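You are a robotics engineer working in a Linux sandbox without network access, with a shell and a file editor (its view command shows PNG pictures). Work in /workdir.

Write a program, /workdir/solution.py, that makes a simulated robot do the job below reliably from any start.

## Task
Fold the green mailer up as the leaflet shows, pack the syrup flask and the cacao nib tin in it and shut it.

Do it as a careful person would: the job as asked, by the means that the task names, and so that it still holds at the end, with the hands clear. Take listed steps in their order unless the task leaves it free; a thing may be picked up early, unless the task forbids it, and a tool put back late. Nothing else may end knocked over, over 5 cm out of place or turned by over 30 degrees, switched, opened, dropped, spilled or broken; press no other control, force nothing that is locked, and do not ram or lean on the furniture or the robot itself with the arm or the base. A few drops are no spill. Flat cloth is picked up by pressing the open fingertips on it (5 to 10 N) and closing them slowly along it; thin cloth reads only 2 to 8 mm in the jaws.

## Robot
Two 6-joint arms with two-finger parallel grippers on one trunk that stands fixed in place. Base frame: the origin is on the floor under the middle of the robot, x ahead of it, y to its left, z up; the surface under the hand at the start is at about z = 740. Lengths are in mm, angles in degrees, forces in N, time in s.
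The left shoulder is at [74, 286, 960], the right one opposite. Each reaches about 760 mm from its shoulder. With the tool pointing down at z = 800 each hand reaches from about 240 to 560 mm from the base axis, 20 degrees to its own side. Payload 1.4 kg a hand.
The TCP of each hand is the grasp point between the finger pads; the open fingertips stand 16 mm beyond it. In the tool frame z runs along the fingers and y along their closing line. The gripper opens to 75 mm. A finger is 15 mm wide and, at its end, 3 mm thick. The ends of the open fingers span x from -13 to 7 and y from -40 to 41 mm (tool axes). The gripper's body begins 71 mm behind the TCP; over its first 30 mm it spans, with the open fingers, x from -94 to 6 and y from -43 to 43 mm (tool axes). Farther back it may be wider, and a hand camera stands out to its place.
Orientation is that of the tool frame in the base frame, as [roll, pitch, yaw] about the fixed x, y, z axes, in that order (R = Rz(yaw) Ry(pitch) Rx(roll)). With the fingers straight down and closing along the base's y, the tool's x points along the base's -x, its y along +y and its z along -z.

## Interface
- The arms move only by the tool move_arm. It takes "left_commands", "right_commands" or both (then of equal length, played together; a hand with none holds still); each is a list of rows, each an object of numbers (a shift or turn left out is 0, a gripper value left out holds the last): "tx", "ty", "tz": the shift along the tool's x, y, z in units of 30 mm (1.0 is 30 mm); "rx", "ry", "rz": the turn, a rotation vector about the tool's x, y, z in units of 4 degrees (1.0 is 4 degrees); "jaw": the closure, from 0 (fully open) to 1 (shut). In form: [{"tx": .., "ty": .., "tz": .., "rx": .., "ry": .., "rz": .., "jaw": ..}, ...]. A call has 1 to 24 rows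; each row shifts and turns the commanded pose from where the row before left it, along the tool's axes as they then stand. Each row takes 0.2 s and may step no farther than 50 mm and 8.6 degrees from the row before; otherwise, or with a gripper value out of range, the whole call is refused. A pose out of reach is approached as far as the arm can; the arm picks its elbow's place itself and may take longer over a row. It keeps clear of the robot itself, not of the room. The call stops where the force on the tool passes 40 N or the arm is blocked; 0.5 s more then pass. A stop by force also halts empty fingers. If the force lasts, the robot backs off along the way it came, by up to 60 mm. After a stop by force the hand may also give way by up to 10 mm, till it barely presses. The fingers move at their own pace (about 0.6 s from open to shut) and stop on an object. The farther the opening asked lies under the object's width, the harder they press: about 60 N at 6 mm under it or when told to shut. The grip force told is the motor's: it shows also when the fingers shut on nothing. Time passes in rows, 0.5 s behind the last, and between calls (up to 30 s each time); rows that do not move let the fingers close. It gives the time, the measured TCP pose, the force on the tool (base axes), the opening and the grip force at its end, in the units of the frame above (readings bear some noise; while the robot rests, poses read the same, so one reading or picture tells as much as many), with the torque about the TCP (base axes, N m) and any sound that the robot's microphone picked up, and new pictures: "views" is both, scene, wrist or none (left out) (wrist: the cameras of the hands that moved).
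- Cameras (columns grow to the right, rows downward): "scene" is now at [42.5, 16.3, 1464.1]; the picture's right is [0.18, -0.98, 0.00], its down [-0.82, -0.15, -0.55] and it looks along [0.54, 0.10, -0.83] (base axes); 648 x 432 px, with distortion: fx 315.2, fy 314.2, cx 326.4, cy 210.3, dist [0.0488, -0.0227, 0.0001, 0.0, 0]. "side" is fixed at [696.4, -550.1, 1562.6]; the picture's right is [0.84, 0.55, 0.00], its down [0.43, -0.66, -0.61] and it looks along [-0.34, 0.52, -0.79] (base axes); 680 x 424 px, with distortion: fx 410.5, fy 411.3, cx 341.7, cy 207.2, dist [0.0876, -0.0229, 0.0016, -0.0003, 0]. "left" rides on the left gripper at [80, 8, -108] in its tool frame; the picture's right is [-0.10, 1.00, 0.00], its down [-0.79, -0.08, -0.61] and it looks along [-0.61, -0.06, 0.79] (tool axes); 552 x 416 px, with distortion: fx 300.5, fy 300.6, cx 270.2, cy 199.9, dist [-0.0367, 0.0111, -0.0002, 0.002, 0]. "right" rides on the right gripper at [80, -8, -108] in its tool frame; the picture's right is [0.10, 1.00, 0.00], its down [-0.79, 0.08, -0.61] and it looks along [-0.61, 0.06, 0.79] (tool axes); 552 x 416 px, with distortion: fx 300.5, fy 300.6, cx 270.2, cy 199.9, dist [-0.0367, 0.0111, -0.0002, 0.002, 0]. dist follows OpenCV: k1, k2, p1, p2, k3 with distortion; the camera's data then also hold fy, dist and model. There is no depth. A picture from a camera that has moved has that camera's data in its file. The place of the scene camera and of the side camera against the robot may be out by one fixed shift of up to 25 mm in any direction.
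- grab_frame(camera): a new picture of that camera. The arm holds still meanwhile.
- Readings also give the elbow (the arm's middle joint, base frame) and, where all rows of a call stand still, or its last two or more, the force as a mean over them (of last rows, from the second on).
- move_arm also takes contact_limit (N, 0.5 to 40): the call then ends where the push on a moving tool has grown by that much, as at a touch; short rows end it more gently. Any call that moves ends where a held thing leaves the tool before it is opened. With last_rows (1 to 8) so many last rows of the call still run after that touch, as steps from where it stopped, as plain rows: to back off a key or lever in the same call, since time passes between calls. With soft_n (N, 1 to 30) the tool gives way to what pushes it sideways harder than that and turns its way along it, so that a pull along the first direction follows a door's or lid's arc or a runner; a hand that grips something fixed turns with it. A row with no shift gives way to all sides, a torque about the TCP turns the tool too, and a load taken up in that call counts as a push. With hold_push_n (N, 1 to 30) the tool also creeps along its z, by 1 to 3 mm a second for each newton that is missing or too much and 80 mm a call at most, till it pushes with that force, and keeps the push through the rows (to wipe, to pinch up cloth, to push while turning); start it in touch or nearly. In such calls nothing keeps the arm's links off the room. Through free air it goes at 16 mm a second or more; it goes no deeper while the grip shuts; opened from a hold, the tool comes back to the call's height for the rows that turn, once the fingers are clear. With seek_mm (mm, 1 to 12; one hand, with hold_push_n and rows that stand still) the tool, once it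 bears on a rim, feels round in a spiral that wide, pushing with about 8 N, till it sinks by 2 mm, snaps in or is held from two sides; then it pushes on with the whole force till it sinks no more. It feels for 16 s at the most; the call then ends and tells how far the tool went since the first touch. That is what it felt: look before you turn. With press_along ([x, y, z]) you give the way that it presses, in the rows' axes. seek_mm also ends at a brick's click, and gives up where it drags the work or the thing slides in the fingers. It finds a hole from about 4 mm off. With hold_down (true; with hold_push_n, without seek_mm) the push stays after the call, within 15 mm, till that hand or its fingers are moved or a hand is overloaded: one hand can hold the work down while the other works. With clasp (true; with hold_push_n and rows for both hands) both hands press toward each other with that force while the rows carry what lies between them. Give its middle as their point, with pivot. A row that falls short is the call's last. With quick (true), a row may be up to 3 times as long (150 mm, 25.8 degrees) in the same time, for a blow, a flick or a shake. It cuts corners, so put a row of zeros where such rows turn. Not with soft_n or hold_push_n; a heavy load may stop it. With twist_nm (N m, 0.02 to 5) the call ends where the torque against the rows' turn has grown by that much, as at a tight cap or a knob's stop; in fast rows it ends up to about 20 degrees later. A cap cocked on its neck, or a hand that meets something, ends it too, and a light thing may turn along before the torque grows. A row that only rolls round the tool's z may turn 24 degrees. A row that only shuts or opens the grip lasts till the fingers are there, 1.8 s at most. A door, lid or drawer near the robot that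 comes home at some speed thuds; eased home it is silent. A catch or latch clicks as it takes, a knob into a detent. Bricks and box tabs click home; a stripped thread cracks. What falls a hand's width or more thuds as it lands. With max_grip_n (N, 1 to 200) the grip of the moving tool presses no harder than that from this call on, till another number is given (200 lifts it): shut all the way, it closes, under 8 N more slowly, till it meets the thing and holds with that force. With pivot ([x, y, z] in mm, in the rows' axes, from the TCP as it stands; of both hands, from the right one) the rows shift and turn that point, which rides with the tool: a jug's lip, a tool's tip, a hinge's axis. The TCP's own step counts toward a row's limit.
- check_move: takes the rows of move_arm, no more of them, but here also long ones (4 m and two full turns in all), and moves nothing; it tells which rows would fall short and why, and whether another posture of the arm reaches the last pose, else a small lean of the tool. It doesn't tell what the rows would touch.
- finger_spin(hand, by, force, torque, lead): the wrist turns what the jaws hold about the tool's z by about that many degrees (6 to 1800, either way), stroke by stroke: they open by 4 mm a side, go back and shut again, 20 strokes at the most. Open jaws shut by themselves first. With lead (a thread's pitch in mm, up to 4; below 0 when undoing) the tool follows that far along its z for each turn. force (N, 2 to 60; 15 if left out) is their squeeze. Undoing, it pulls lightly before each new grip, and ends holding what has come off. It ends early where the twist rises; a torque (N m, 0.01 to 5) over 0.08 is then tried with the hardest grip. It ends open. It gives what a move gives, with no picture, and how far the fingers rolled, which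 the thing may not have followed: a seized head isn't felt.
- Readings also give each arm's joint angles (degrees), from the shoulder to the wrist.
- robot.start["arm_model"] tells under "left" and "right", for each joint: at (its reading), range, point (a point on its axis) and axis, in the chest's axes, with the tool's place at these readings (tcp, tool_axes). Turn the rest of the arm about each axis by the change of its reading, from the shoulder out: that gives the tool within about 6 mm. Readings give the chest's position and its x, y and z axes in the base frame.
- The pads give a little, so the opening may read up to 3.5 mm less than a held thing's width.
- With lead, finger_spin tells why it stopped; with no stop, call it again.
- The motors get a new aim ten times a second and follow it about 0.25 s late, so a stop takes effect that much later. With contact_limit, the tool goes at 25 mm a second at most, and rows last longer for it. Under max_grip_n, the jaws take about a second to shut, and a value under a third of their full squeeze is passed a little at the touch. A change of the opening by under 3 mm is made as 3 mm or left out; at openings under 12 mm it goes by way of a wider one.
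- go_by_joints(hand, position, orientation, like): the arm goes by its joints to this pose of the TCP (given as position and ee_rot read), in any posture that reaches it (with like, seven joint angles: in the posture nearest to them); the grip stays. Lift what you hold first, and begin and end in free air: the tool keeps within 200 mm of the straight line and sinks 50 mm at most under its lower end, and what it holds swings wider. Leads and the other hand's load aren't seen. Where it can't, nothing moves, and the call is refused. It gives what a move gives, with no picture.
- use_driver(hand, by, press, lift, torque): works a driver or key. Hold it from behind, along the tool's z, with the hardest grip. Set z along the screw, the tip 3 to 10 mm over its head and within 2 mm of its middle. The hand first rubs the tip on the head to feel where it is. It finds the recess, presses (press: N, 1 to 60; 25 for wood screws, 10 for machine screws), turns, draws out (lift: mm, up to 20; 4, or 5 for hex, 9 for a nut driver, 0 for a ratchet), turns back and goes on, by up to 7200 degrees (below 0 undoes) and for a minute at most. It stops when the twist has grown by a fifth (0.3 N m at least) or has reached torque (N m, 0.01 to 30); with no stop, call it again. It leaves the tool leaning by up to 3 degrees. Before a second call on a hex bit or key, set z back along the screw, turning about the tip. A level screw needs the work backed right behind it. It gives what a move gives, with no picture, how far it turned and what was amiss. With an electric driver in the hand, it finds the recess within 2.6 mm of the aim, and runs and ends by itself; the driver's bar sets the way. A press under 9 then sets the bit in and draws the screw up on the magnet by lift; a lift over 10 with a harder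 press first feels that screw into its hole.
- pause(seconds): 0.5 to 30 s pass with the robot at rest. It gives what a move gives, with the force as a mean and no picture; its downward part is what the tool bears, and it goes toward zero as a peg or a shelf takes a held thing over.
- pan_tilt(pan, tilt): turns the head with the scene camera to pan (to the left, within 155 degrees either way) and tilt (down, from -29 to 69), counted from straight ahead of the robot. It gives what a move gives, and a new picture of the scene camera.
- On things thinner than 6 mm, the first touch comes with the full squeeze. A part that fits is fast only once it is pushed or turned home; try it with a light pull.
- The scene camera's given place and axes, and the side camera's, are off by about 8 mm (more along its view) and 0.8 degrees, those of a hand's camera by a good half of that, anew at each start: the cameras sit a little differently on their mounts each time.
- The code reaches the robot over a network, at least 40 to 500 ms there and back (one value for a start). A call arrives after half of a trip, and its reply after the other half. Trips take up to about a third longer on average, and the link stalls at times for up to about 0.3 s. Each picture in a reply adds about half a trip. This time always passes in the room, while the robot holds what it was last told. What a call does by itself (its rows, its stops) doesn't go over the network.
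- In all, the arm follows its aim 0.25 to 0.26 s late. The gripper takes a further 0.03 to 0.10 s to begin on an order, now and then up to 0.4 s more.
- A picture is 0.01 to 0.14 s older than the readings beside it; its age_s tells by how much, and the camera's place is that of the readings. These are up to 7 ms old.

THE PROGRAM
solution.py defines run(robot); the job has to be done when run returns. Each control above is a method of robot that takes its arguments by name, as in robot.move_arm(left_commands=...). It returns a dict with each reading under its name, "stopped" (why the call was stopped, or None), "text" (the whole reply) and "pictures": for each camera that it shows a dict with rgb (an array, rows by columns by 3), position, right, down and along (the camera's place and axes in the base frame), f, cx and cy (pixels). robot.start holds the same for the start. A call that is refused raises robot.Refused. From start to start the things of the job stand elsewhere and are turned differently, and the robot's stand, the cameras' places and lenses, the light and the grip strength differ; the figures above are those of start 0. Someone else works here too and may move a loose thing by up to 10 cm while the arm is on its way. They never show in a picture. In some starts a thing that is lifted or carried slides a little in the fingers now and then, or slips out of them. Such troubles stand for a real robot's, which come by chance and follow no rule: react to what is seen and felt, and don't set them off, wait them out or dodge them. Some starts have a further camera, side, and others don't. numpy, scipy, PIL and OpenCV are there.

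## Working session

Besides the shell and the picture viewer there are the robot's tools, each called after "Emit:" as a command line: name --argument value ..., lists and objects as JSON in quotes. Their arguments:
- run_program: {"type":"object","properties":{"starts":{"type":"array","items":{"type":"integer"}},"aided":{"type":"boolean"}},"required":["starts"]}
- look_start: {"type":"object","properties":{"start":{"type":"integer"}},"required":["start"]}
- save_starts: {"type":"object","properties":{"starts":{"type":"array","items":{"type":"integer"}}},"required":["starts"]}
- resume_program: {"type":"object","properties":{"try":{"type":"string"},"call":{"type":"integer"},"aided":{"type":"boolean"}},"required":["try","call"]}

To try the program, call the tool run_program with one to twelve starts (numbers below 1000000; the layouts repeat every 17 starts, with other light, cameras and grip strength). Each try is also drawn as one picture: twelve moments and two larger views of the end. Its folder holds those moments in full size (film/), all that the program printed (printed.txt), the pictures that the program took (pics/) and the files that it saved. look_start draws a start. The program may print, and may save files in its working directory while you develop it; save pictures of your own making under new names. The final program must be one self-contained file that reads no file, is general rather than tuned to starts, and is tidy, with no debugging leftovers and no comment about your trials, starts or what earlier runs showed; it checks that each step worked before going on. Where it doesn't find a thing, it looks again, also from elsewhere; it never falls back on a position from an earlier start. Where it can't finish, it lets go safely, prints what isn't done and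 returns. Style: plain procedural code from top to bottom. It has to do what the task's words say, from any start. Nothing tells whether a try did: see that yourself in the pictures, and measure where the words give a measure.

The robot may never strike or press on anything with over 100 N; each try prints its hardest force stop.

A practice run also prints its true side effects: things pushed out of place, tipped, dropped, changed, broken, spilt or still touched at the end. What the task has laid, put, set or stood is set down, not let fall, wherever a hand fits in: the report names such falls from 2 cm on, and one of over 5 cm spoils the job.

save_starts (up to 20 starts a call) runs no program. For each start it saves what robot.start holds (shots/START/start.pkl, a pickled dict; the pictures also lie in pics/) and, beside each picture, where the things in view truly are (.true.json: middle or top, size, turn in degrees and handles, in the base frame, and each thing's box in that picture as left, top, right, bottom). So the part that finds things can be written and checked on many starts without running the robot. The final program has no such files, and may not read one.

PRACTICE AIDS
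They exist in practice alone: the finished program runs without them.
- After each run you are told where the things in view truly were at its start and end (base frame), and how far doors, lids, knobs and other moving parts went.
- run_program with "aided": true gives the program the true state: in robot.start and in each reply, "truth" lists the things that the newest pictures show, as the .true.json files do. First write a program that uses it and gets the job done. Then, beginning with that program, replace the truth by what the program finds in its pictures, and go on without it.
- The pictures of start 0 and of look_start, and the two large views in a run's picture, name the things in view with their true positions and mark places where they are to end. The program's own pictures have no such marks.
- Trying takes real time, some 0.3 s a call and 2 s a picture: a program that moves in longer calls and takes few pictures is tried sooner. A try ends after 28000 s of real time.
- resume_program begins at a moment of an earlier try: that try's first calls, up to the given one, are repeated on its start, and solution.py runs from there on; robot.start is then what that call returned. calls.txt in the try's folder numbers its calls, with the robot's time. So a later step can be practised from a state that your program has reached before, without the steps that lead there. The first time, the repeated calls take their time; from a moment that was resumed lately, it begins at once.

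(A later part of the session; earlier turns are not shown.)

```bash
cd /workdir && tail -c +29001 job.py
```

```text
 41, 54, 2), (74, 42, 54, 4)), step=8)
    S['folds'].update(dict.fromkeys(WINGS, 172))  # dev
    go_both(path((54, 33, 40, 3), (45, 21, 24, 1.5), (41, 5, 6)), step=5, gap=0, gradual=True, max_grip_n=200, rest=2)
    S['folds'].update(dict.fromkeys(WINGS, 93))
    go_both(path((48, 25, 28), (80, 42, 54)), step=10, gap=54, gradual=True)
    go_both(path((170, 40, 54)))


def fold_wings():
    folds = survey(scan=WINGS)
    if min(folds[name] for name in WINGS) < 50:
        crease_wings()
        folds = survey(scan=WINGS)
    for _ in range(2):
        if 50 <= min(folds[name] for name in WINGS) < 88:
            squeeze_wings()
            folds = survey(scan=WINGS)
    park(*HANDS)
    return min(folds[name] for name in WINGS) > 85


def crease_tuck():
    """The hand pinches the tuck flap and bends it forward, tipping the mailer back to have room for the turn."""
    def on_tuck(tilt, angle, out=0, back=0, down=0, moment=0):
        folds, tip_back = {'back': 90, 'lid': tilt / 10, 'tuck': angle}, rot(0, -tilt)
        grip = vec(40 + out / 2, 269.3 + out, CARD / 2), rot(0, -90) @ ori('right', 90, 28)
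        pose = compose((vec(0, 58, 0) - tip_back @ [0, 58, 0], tip_back), compose(panel('tuck', folds), grip))
        S['folds'].update(folds)  # dev
        return at(*pose, (0, back, -down), twist=(moment, 0, 0))

    angle = np.clip(survey(scan=['tuck'])['tuck'], 0, 60)
    go('right', *swing('right', on_tuck(0, angle, 55)), gap=50)
    go('right', on_tuck(0, angle), step=20)
    pinch('right', on_tuck(0, angle))
    go('right', on_tuck(12, max(20, angle), 0, .2, 5, 90), on_tuck(25, 60, 0, -.6, 4.5, 200),
       on_tuck(35, 95, 0, -.6, 4.5, 290), on_tuck(42, 119, 0, -1, 4.5, 350), step=15)
    go('right', on_tuck(32, 95, 0, -1, 3, 200), on_tuck(15, 72, 0, -.3, 3, 80), on_tuck(0, 58, 0, 0, 2), step=15)
    go('right', on_tuck(0, 58), gap=40, rest=1)
    go('right', on_tuck(0, 58, 45), shifted(on_tuck(0, 58, 45), 130 * S['box'][1][:, 0]))
    S['folds'].update(tuck=60, lid=0)
    return survey(scan=['tuck'])['tuck'] > 48


def shut_lid():
    """One finger bends the tuck flap under, the other bears on the lid; so held, the flap is led in behind the
    front wall, and the lid is pressed home."""
    def on_flap(lid, tuck, turn, gap, back=0, down=0, lean=55, r=42):
        folds, R = {'back': 90, 'lid': lid, 'tuck': tuck}, rot(0, turn) @ ori('right', 90, lean)
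        S['folds'].update(folds)  # dev
        return at(on('tuck', folds, (-3, 235.3 + r, 0)), R, (0, back, -down), finger(R, (0, -1, 0), gap, 5))

    over, axes = shifted(on_flap(0, 60, -20, 68, r=50), [0, 0, 14]), S['box'][1]
    go('right', on_flap(2, 57, 10, 68)._replace(p=over.p + axes @ [45, -20, 35]), shifted(over, axes @ [10, 0, 15]),
       over, gap=68)
    go('right', on_flap(1, 62, -22, 68, -.3, .8, r=50), on_flap(7, 88, -24, 68, .4, 2.4, r=44), step=8)
    near('right', on_flap(7, 113, -26, 68, .8, 3.8), step=8, mask=(0, 0, 1), tolerance=2.5)
    near('right', on_flap(8, 115, -26, 46, 0, 3), step=8, gap=46, gradual=True, rest=1, mask=(0, 0, 1), tolerance=2.5)
    track('right', *(on_flap(lid, 116, lid - 35, 46, -1.2, 3, 55 - lid / 4) for lid in (20, 32, 44, 54, 63)), step=10)
    p, R = local(tip('right'))
    rear = p + R @ finger(R, (0, 1, 0), 46, 5)

    def on_lid(gap, turn, y, z, down):
        Q = rot(0, turn) @ ori('right', 90, 42)
        return at((rear[0], rear[1] + y, z), Q, (0, -.8, -down), finger(Q, (0, 1, 0), gap, 5))

    S['folds'].update(lid=70, tuck=103)  # dev
    go('right', on_lid(53, 14, -1, rear[2] - 3, 4.5), step=6, gap=53, gradual=True)
    go('right', on_lid(66, -8, -3, rear[2] - 8, 4.5), step=6, gap=66, gradual=True)
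    S['folds'].update(lid=90, tuck=90)
    go('right', on_lid(66, -12, -7, 79, 5), on_lid(66, -12, -8, 69, 12), step=8)
    go('right', on_lid(66, -12, -8, 76, 0), on_lid(66, -5, -8, 150, 0))
    park('right')
    return survey(scan=['lid', 'tuck'])['lid'] > 82


# ---------------------------------------------------------------- the job

def withdraw():
    """Open the fingers, draw the hands back along them and take them out of the way."""
    for h in HANDS:
        try:
            rest_at_reading(h)
            held = spot(tip(h))
            S['aim'][h] = held
            if held.p[2] < 900 or abs(held.p[1]) < 300:
                go(h, held, gap=min(75, opening(h) + 20), max_grip_n=200, rest=2)
                back = shifted(held, vec(0, 0, 15) - 60 * held.R[:, 2] * [.5, 1, 1])
                go(h, back, shifted(back, [0, 0, max(0, 890 - back.p[2])]), step=20)
            go(h, *swing(h, spot((vec(290, 340 * side(h), 935), DOWN))))
        except Setback:
            continue


def attempt(step, *arguments):
    """Try a step till its own check says that it is done."""
    for _ in range(3):
        try:
            if step(*arguments):
                return True
        except Setback as setback:
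            S['why'] = str(setback)
            withdraw()
    return False


STEPS = [('finding the mailer', measure_arms),
         ('making room round the flask', clear_item, 'syrup flask'),
         ('making room round the tin', clear_item, 'cacao nib tin'),
         ('raising the front and back wall', raise_end_walls),
         ('setting the mailer straight', straighten, 368, 14, 20, 4),
         ('folding the left ears in', fold_ears, 'left'),
         ('folding the right ears in', fold_ears, 'right'),
         ('creasing the right wall', crease_right_wall),
         ('rolling the right wall over', close_right_wall),
         ('rolling the left wall over', close_left_wall),
         ('packing the flask', pack, 'syrup flask'),
         ('packing the tin', pack, 'cacao nib tin'),
         ('folding the wings', fold_wings),
         ('folding the tuck flap', crease_tuck),
         ('shutting the lid', shut_lid)]


def run(robot):
    begin(robot)
    S.update(folds={}, packed=[], why='')
    S['mount'] = {h: compose(invert(reading(h)), camera_pose(robot.start['pictures'][h])) for h in HANDS}
    for k, (_, step, *arguments) in enumerate(STEPS):
        if not attempt(step, *arguments):
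            withdraw()
            print('Not done:', ', '.join(what for what, *_ in STEPS[k:]) + '.', S['why'])
            return
    print('The mailer is folded, packed and shut.')
```

```bash
cd /workdir && cat dry.py model.py dr.sh mk.sh; cat dev.py; cat vt.py
```

```text
"""python3 dry.py [frames]: run solution.py against a kinematic stand-in and report clearances"""
import sys,os,numpy as np,cv2,pickle
import model
from model import *
from mont import mont
G={'__name__':'dry'}; src=open('solution.py').read(); os.makedirs('drydir',exist_ok=True); st0=pickle.load(open('shots/1/start.pkl','rb')); os.chdir('drydir')
exec(compile(src,'solution.py','exec'),G); SS=G['S']; G['DRY']=True
want=[int(a) for a in sys.argv[1].split(',')] if len(sys.argv)>1 and sys.argv[1] else []
pend={}; gaps={h:0 for h in HANDS}; now={}; cmd={}; frames=[]; N=[0]; last=[None]
rf=G['rows_for']
def rows_for(h,spots): pend[h]=spots; return rf(h,spots)
G['rows_for']=rows_for; G['show']=lambda tag,*h: print('    ^',tag); G['log']=lambda *a: print('   ',*a); G['ang']=lambda n: SS.get('folds',{}).get(n,0); G['snap']=lambda *a:None
class Fake:
    start=st0; t=0
    def reply(s):
        r=dict(st0,stopped=None,text='',t=round(s.t,1))
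        for h in now:
            p,R=G['commanded'](h,now[h]._replace(push=np.zeros(6))); r[h+'_position']=list(p-16*R[:,2]); r[h+'_ee_rot']=list(Rotation.from_matrix(R).as_euler('xyz',degrees=True)); r[h+'_opening']=gaps[h]; r[h+'_ft_force']=list(-now[h].push[:3])
        return r
    def pause(s,**k): s.t+=k['seconds']; return s.reply()
    def __getattr__(s,n): return lambda **k: s.reply()
    def move_arm(s,**k):
        hs=[h for h in HANDS if h+'_commands' in k]; n=len(k[hs[0]+'_commands']); s.t+=.2*n+.8; N[0]+=1
        for h in HANDS: now.setdefault(h,SS['aim'][h])
        for h in hs:
            for r in k[h+'_commands']:
                assert np.hypot(np.hypot(r['tx'],r['ty']),r['tz'])*30<=50 and np.hypot(np.hypot(r['rx'],r['ry']),r['rz'])*4<=8.6,r
                if 'jaw' in r: gaps[h]=75*(1-r['jaw'])
        w={}; B=SS['box']; A1=SS.get('folds',{})
        state=repr((B,A1)); still=state==last[0]; last[0]=state
        def note(key,v):
            if key not in w or v[0]<w[key][0]: w[key]=v
        for i in sorted(set(range(n-1,-1,-1 if n<8 else -2))):
            for h in hs: now[h]=pend[h][i]
            act={h:arm_parts(h,(now[h].p-now[h].R@now[h].point,now[h].R),gaps[h]) for h in HANDS}
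            cp={h:G['commanded'](h,now[h]) for h in HANDS}; com={h:arm_parts(h,cp[h],gaps[h]) for h in HANDS}
            box=box_parts(A1,B)
            note('hands',clearance(act['left'],act['right'],40)+(i,)); note('cmd',clearance(com['left'],com['right'],30)+(i,))
            for h in hs:
                q,m=ik(h,cp[h]); note('ik',(round(m),h[0],np.int32(q),i))
                note('plate',clearance({k:v for k,v in com[h].items() if k not in('upper',)},{'':PLATE},40)+(h[0],i))
                big={k:v for k,v in act[h].items() if not k.endswith('.0')}
                note('table',min((round(v[:,2].min()-740,1),k,h[0],i) for k,v in big.items()))
            for h in HANDS:
                big={k:v for k,v in act[h].items() if not k.endswith('.0')}
                if i==n-1 or still: note('box'+h[0],clearance(big,box,15)+(i,))
        lim=dict(hands=40,cmd=30,ik=12,plate=40,table=8,boxl=15,boxr=15)
        print(N[0],'t%.0f'%s.t,''.join(h[0] for h in hs),n,*['| %s %s'%(k,' '.join(str(x) for x in v)) for k,v in w.items() if v[0]<lim[k]])
        if N[0] in want:
            g=[(act['left'],(200,140,90)),(act['right'],(90,140,220)),(box,(90,190,90)),({'':PLATE},(120,120,120))]; L=B[0]+[0,0,70]; zoom=float(os.environ.get('Z',750))
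            for e in ((-700,0,330),(-80,-750,200),(-60,0,900)):
                im=render(g[:3] if e[0]<-500 else g,L+e,L,(440,360),zoom); cv2.putText(im,str(N[0]),(4,16),0,.6,(0,0,0)); frames.append(im)
        return s.reply()
G['run'](Fake()); os.chdir('..')
if frames: mont(frames,'v/a.png',3)
"""offline geometry: convex pieces of hands, arms, box; distances; rendering"""
import numpy as np, cv2, itertools
from scipy.spatial import ConvexHull
from core import *
def cuboid(x,y,z): return np.array(list(itertools.product(x,y,z)),float)
def cyl(a,b,r,n=10):
    a,b=np.array(a,float),np.array(b,float); d=unit(b-a); F=frame(d,vec(1,.3,.2) if abs(d[0])<.8 else vec(0,1,.2))
    c=[r*(np.cos(t)*F[:,0]+np.sin(t)*F[:,1]) for t in np.arange(n)*2*np.pi/n]
    return np.vstack([a+c,b+c])
SECT=[(0,-5,3),(20,-23,5.5),(35,-37,10),(55,-62,19),(70,-90,27),(84,-92,27)]
def hand_parts(h,gap):
    P={}
    for s in (1,-1):
        for k in range(len(SECT)-1):
            P['f%+d.%d'%(s,k)]=np.vstack([cuboid((x,6),(s*gap/2,s*(gap/2+t)),(-d,)) for d,x,t in SECT[k:k+2]])
    P['body']=cuboid((-94,6),(-48,48),(-84,-117))
    P['motor']=cyl((-44,0,-117),(-44,0,-182),31)
    y=8*side(h)
    P['cam']=cuboid((-14,14),(-14,14),(-14,14))@rot(1,-38).T+[86,y,-134]
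    P['rod']=cyl((-20,y*.3,-150),(80,y,-140),6,6)
    return P
def arm_parts(h,pose,gap):
    out={k:v@pose[1].T+pose[0] for k,v in hand_parts(h,gap).items()}
    q=ik(h,pose)[0]; p,R,O,A=chain(h,q); O=O[0]; A=A[0]
    out['j5']=cyl(O[4]-A[4]*side(h)*32,O[4]+A[4]*side(h)*88,31); out['l45b']=cyl(O[3],O[4]+A[4]*side(h)*60,30)
    out['j4']=cyl(O[3]-A[3]*38,O[3]+A[3]*38,33)
    out['l45']=cyl(O[3],O[4],30)
    d=unit(O[3]-O[2]); n=np.cross(A[2],d)
    e=O[2]+ (O[3]-O[2]) - 245*unit(rv(A[2]*13.76)@d)
    out['fore']=cyl(e+40*unit(O[3]-e),O[3],32)
    out['elbow']=cyl(O[2]-A[2]*50,O[2]+A[2]*50,45)
    out['upper']=cyl(O[1],O[2],38)
    return out
PLATE=cuboid((-200,162),(-420,420),(790,893))
def gjk(A,B):
    """distance between convex hulls of point sets (0 if they overlap)"""
    from scipy.optimize import nnls
    v=A.mean(0)-B.mean(0); W=[]
    for it in range(40):
        w=A[np.argmin(A@v)]-B[np.argmax(B@v)]
        if W and v@v-v@w<1e-3*np.sqrt(v@v)+1e-9: break
        W.append(w); M=np.array(W).T
        lam=nnls(np.vstack([M,np.full(len(W),1e4)]),np.r_[0,0,0,1e4])[0]; lam/=lam.sum()
        v=M@lam; W=[x for x,l in zip(W,lam) if l>1e-9]
        if v@v<1e-3: return 0.
    return norm(v)
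def depth(A,B):
    D=(A[:,None]-B[None]).reshape(-1,3)
    try: return float(ConvexHull(D).equations[:,3].max())
    except Exception: return 0.
def clearance(P,Q,cap=60):
    """(signed distance, names) of the nearest pair"""
    cs=lambda D:[(k,v,v.mean(0),np.linalg.norm(v-v.mean(0),axis=1).max()) for k,v in D.items()]
    pairs=sorted([(norm(c-d)-r-s,k,l,v,w) for k,v,c,r in cs(P) for l,w,d,s in cs(Q)],key=lambda t:t[0])
    best=(cap,'','')
    for lb,k,l,v,w in pairs:
        if lb>max(best[0],0): break
        g=gjk(v,w)
        if g==0: g=depth(v,w)
        if g<best[0]: best=(round(g,1),k,l)
    return best
# panels: parent, hinge point, outward direction, polygon (flat coordinates)
PAN={'base':(None,None,None,[(-93.2,-56.5),(93.2,-56.5),(93.2,56.5),(-93.2,56.5)]),
 'fw':('base',(0,-56.5),(0,-1),[(-90,-124.6),(90,-124.6),(90,-56.5),(-90,-56.5)]),
 'bw':('base',(0,56.5),(0,1),[(-90,56.5),(90,56.5),(90,125.6),(-90,125.6)]),
 'l':('bw',(0,125.6),(0,1),[(-83,125.6),(83,125.6),(83,235.3),(-83,235.3)]),
 'tf':('l',(0,235.3),(0,1),[(-77.7,235.3),(77.7,235.3),(77.7,279),(75.5,288),(69,295),(60,297.3),(-60,297.3),(-69,295),(-75.5,288),(-77.7,279)])}
for n,s in (('r',1),('l',-1)):
    m=lambda L:[(s*x,y) for x,y in L]
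    PAN[n+'ow']=('base',(s*93.2,0),(s,0),m([(93.2,-57.2),(162.3,-57.2),(162.3,57.2),(93.2,57.2)]))
    PAN[n+'wt']=(n+'ow',(s*162.3,0),(s,0),m([(162.3,-53.2),(169,-53.2),(169,53.2),(162.3,53.2)]))
    PAN[n+'iw']=(n+'wt',(s*169,0),(s,0),m([(169,-53.2),(235.7,-50.8),(235.7,50.8),(169,53.2)]))
    PAN[n+'fe']=('fw',(s*90,0),(s,0),m([(90,-122.5),(120,-121),(143,-108),(143,-62),(140,-58.8),(90,-58.8)]))
    PAN[n+'be']=('bw',(s*90,0),(s,0),m([(90,122.5),(120,121),(143,108),(143,62),(140,58.8),(90,58.8)]))
    PAN[n+'lw']=('l',(s*82,0),(s,0),m([(82,127),(100,131.7),(112.5,138.3),(125,148.7),(135,161),(142.5,174),(142.5,207.5),(82,229)]))
def panel_poses(A):
    T={}
    for k,(par,c,u,poly) in PAN.items():
        if par is None: T[k]=(np.zeros(3),np.eye(3)); continue
        c=vec(*c,1.4); R=rv(np.cross(vec(*u,0),[0,0,1])*A.get(k,0)); T[k]=compose(T[par],(c-R@c,R))
    return T
def box_parts(A,B=(np.zeros(3),np.eye(3))):
    out={}
    for k,T in panel_poses(A).items():
        T=compose(B,T); out[k]=np.array([(x,y,z) for x,y in PAN[k][3] for z in (0,2.8)])@T[1].T+T[0]
    return out
def render(groups,eye,look,size=(520,420),f=900,base=None,proj=None):
    """groups: list of (dict of point sets, colour); z-buffered"""
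    eye=np.array(eye,float); z=unit(np.array(look,float)-eye); x=unit(np.cross(z,[0,1e-3,1])); R=np.column_stack([x,np.cross(z,x),z])
    img=np.full((size[1],size[0],3),235,np.uint8); zb=np.zeros(size[::-1])
    for D,col in groups:
        for P in D.values():
            H=ConvexHull(P); Y=(P-eye)@R
            if Y[:,2].min()<20: continue
            uv=Y[:,:2]/Y[:,2:]*f+np.array(size)/2
            for s,e in zip(H.simplices,H.equations):
                if e[:3]@eye+e[3]<=0: continue
                a,b=np.clip(uv[s].min(0).astype(int),0,size),np.clip(uv[s].max(0).astype(int)+2,0,size)
                if (b<=a).any(): continue
                m=np.zeros((b-a)[::-1],np.uint8); cv2.fillConvexPoly(m,np.int32((uv[s]-a)*16),1,8,4)
                v,u=np.nonzero(m); u=u+a[0]; v=v+a[1]
                d=np.c_[(u-size[0]/2)/f,(v-size[1]/2)/f,np.ones(len(u))]@(R.T@e[:3])/-(e[:3]@eye+e[3]); d=np.clip(d,1/Y[s,2].max(),1/Y[s,2].min())
                ok=d>zb[v,u]; zb[v[ok],u[ok]]=d[ok]
                img[v[ok],u[ok]]=np.array(col)*(.55+.45*(e[:3]@unit([-.4,.3,.85])))
    return img
def wire(img,pic,cam,D,col,k=1):
    for P in D.values():
        if ((P-cam[0])@cam[1][:,2]).min()<20: continue
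        uv=project(pic,cam,P); cv2.polylines(img,[cv2.convexHull(np.int32((uv+.5)*k))],True,col,1,cv2.LINE_AA)
#!/bin/bash
python3 dry.py $1 2>&1 | grep -v '^ *$' | grep -v MARK | cut -c1-170 | awk '/\^/{printf " %s",$0; next}{printf "\n%s",$0}'; echo
#!/bin/bash
# mk.sh exp.py [statefile]
( cat core.py; [ -f box.py ] && cat box.py; cat dev.py; [ -n "$2" ] && echo "ST=$(cat $2)"; cat $1 ) > solution.py
python3 -m py_compile solution.py

import pickle,time
T0=time.time()
np.set_printoptions(precision=1, suppress=True, linewidth=200)
LOG=[]
def log(*a):
    LOG.append(' '.join(str(x) for x in a)); open('out.txt','w').write('\n'.join(LOG)+'\n')
def show(tag,*hands):
    r=S['reply']
    extra=[l for l in r['text'].split('\n') if not l.startswith(('t:','left_','right_','chest','head','left joints','right joints'))]
    log(tag,'t',r['t'],*[f"| {h[0]} {local(here(h))[0]} lag {local(S['aim'][h])[0]-local(here(h))[0]} F {S['box'][1].T@force(h)} o {r[h+'_opening']:.0f}" for h in hands],'|',angles(),*[e[-110:] for e in extra])
def angles():
    T=S['reply'].get('truth',[]); o=[]
    for t in T:
        if 'now' in t and abs(t['now'])>1.5: o.append(''.join(w[0] for w in t['name'].split()[2:])+'=%.0f'%t['now']) if S.setdefault('seen',{}).get(t['name'],0)!=round(t['now']) else 0; S['seen'][t['name']]=round(t['now'])
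    for t in T:
        if t['name']=='green mailer': o.append('box(%d,%d,%d,%d,t%d)'%(*t['centre'],t['yaw'],t['tilt']))
    return ' '.join(sorted(o))
def ang(n):
    for t in S['reply'].get('truth',[]):
        if 'now' in t and ''.join(w[0] for w in t['name'].split()[2:])==n: return t['now']
def snap(*cams):
    for c in cams:
        r=S['robot'].grab_frame(camera=c); S['reply']={**S['reply'],**{k:r[k] for k in ('truth','pictures') if k in r}}
def plain(x):
    if isinstance(x,np.ndarray): return np.round(x,6).tolist()
    if isinstance(x,dict): return {k:plain(v) for k,v in x.items()}
    if isinstance(x,(list,tuple)): return [plain(v) for v in x]
    if isinstance(x,np.generic): return x.item()
    return x
def mark(name):
    open(name+'.state','w').write(repr(plain({k:S[k] for k in S if k not in ('robot','reply')}))); log('MARK',name,'t',S['reply']['t'],'calls',len(REC))
REC=[]
class Spy:
    def __init__(s,r): s.r=r; s.start=r.start
    def __getattr__(s,n):
        f=getattr(s.r,n)
        def g(**k):
            o=f(**k)
            REC.append((n,{a:b for a,b in k.items() if 'commands' not in a},dict(S['command']),{a:b for a,b in o.items() if a!='pictures'},repr(plain({k:S[k] for k in S if k not in ('robot','reply')}))))
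            pickle.dump(REC,open('rec.pkl','wb'))
            return o
        return g
def unplain(v):
    if isinstance(v,dict): return {k:unplain(x) for k,x in v.items()}
    if not isinstance(v,list) or not v: return v
    try: a=np.array(v,float)
    except ValueError: return tuple(unplain(x) for x in v)
    return Rotation.from_matrix(a).as_matrix() if a.shape==(3,3) and abs(np.linalg.det(a)-1)<.01 else a
def restore(robot,st):
    begin(Spy(robot)); S.update(unplain(st))
    if 'box' not in S: S['box']=box_frame(S['place'])
    S.setdefault('folds',{})
    for h in HANDS:
        a=S['aim'][h]; S['aim'][h]=Spot(a[0],a[1],np.r_[a[2],0,0,0][:6],a[3]) if 'aim' in st else spot(corrected(h,S['command'][h]))
def truth_place(r):
    d={t['name']:t for t in r['truth']}; P=lambda n:np.array(d['green mailer '+n]['centre'][:2])
    v=sum(P('right '+n)-P('left '+n) for n in('inner wall','wall top','outer wall','front ear','back ear') if 'green mailer right '+n in d and 'green mailer left '+n in d)
    return vec(*d['green mailer']['centre'][:2],np.degrees(np.arctan2(v[1],v[0])))
def park(h): return spot((vec(280,330*side(h),940),DOWN))
class Stop(Exception): pass
def go(tag=None,**k):
    hands=[h for h in HANDS if h in k]; ok=move(**k)
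    if tag or not ok: show(tag or 'FAIL',*hands)
    if not ok: raise Stop
def run(robot):
    try: main(robot)
    except Stop: log('stopped')
def A(*n): return [ang(k) for k in n]
def dry(): return globals().get('DRY')
def true_place(guess):
    if dry(): S['place']=np.array(guess,float)
    else: snap('scene'); S['place']=truth_place(S['reply'])
    S['box']=box_frame(S['place'])

def true_box(guess):
    if dry(): S['place']=np.array(guess,float)
    else:
        snap('scene'); t=[t for t in S['reply']['truth'] if t['name']=='green mailer']
        if t: S['place']=vec(*t[0]['centre'][:2],t[0]['yaw'])
    S['box']=box_frame(S['place'])
def tilted(edge,y,yaw,angle):
    R=rot(2,yaw)@rot(0,-angle); return vec(*edge)-R@vec(0,y,0),R
def pad(h,lean,roll=0,yaw=0):
    s=side(h); return rot(2,s*yaw)@rot(1,-s*lean)@rot(0,roll)@ori(h)
def finger(R,way,gap,x=0,up=0):
    """the tip of the finger that lies toward way"""
    return x,np.sign(R[:,1]@vec(*way))*gap/2,-up
def near(tag,h,goal,tol=3,tries=3,mask=(1,1,1),**k):
    """move, then shift the command by what is missing"""
    path=goal if isinstance(goal,list) else [goal]; goal=path[-1]; go(**{h:path},**k); bias=np.zeros(3); B=S['box'][1]; n=0
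    for n in range(tries):
        lag=B@(B.T@(goal.p-here(h).p)*mask)
        if norm(lag)<tol or dry(): break
        bias=bias+lag; go(**{h:goal._replace(p=goal.p+bias)})
    log(tag,'t',S['reply']['t'],h[0],local(here(h))[0],'bias',B.T@bias,'F',B.T@force(h),'o%.0f'%S['reply'][h+'_opening'],'|',angles(),*[l for l in S['reply']['text'].split('\n') if 'sound' in l or 'click' in l])
def track(tag,h,path,bias=None,gain=.8,cap=30,mask=(1,1,1),each=None,**k):
    """leg by leg, shifting the command by the lag of the last leg"""
    B=S['box'][1]; bias=np.zeros(3) if bias is None else bias
    for g in path:
        for _ in range(3):
            if move(**{h:g._replace(p=g.p+bias)},**k) or 'left the tool' not in S['reply']['text']: break
            log('   left the tool')
        log(tag,'t',S['reply']['t'],h[0],local(here(h))[0],'lag',B.T@(g.p-here(h).p),'bias',B.T@bias,'F',B.T@force(h),'o%.0f'%S['reply'][h+'_opening'],'|',angles())
        if not dry(): bias=np.clip(bias+gain*B@(B.T@(g.p-here(h).p)*mask),-cap,cap)
        if each: each()
    return bias
import json,glob,sys,time,pickle
exec(''.join(open(f).read() for f in ('arms.py','cams.py','mailer.py','eyes.py')))
import cam,mont
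np.set_printoptions(precision=1,suppress=True,linewidth=200)
NAME={'front wall':'front','back wall':'back','lid':'lid','tuck flap':'tuck'}
for h in HANDS:
    for a,b in (('outer wall','wall'),('wall top','top'),('inner wall','lining'),('front ear','front ear'),('back ear','back ear'),('lid wing','wing')): NAME[h+' '+a]=h+' '+b
def true(T):
    folds={NAME[t['name'][13:]]:t['now'] for t in T if 'now' in t and t['name'][13:] in NAME}
    m=[t for t in T if t['name']=='green mailer']
    return (vec(*m[0]['centre'][:2],m[0]['yaw']) if m and m[0]['tilt']<3 else None),folds
def shots(run,camera='scene'):
    """(file, last reading, place, folds) of each grabbed picture"""
    R=pickle.load(open(run+'/rec.pkl','rb')); o=[]; last=None; folds={}
    for r in R:
        if 'left_position' in r[3]: last=r[3]
        place,f=true(r[3].get('truth',[])); folds={**folds,**f}
        if r[0]=='grab_frame' and r[1]['camera']==camera: o.append((last,place,folds))
    files=sorted(glob.glob(run+'/pics/*_%s.png'%camera))[-len(o):]
    return [(f,*x) for f,x in zip(files,o) if x[0]]
def overlay(view,place,folds,k=3):
    u,v=np.int32(project(view.picture,view.pose,vec(*place[:2],TABLE))); w=(int(u-100),int(v-115),200,150)
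    sl=np.s_[w[1]:w[1]+w[3],w[0]:w[0]+w[2]]; d=drawn(view,place,folds,w)
    a=view.picture['rgb'][sl][:,:,::-1]; b=np.uint8(np.dstack([1-view.known[sl],view.green[sl],d])*255)
    return cv2.resize(np.vstack([a,b]),None,fx=2,fy=2,interpolation=cv2.INTER_NEAREST)
```

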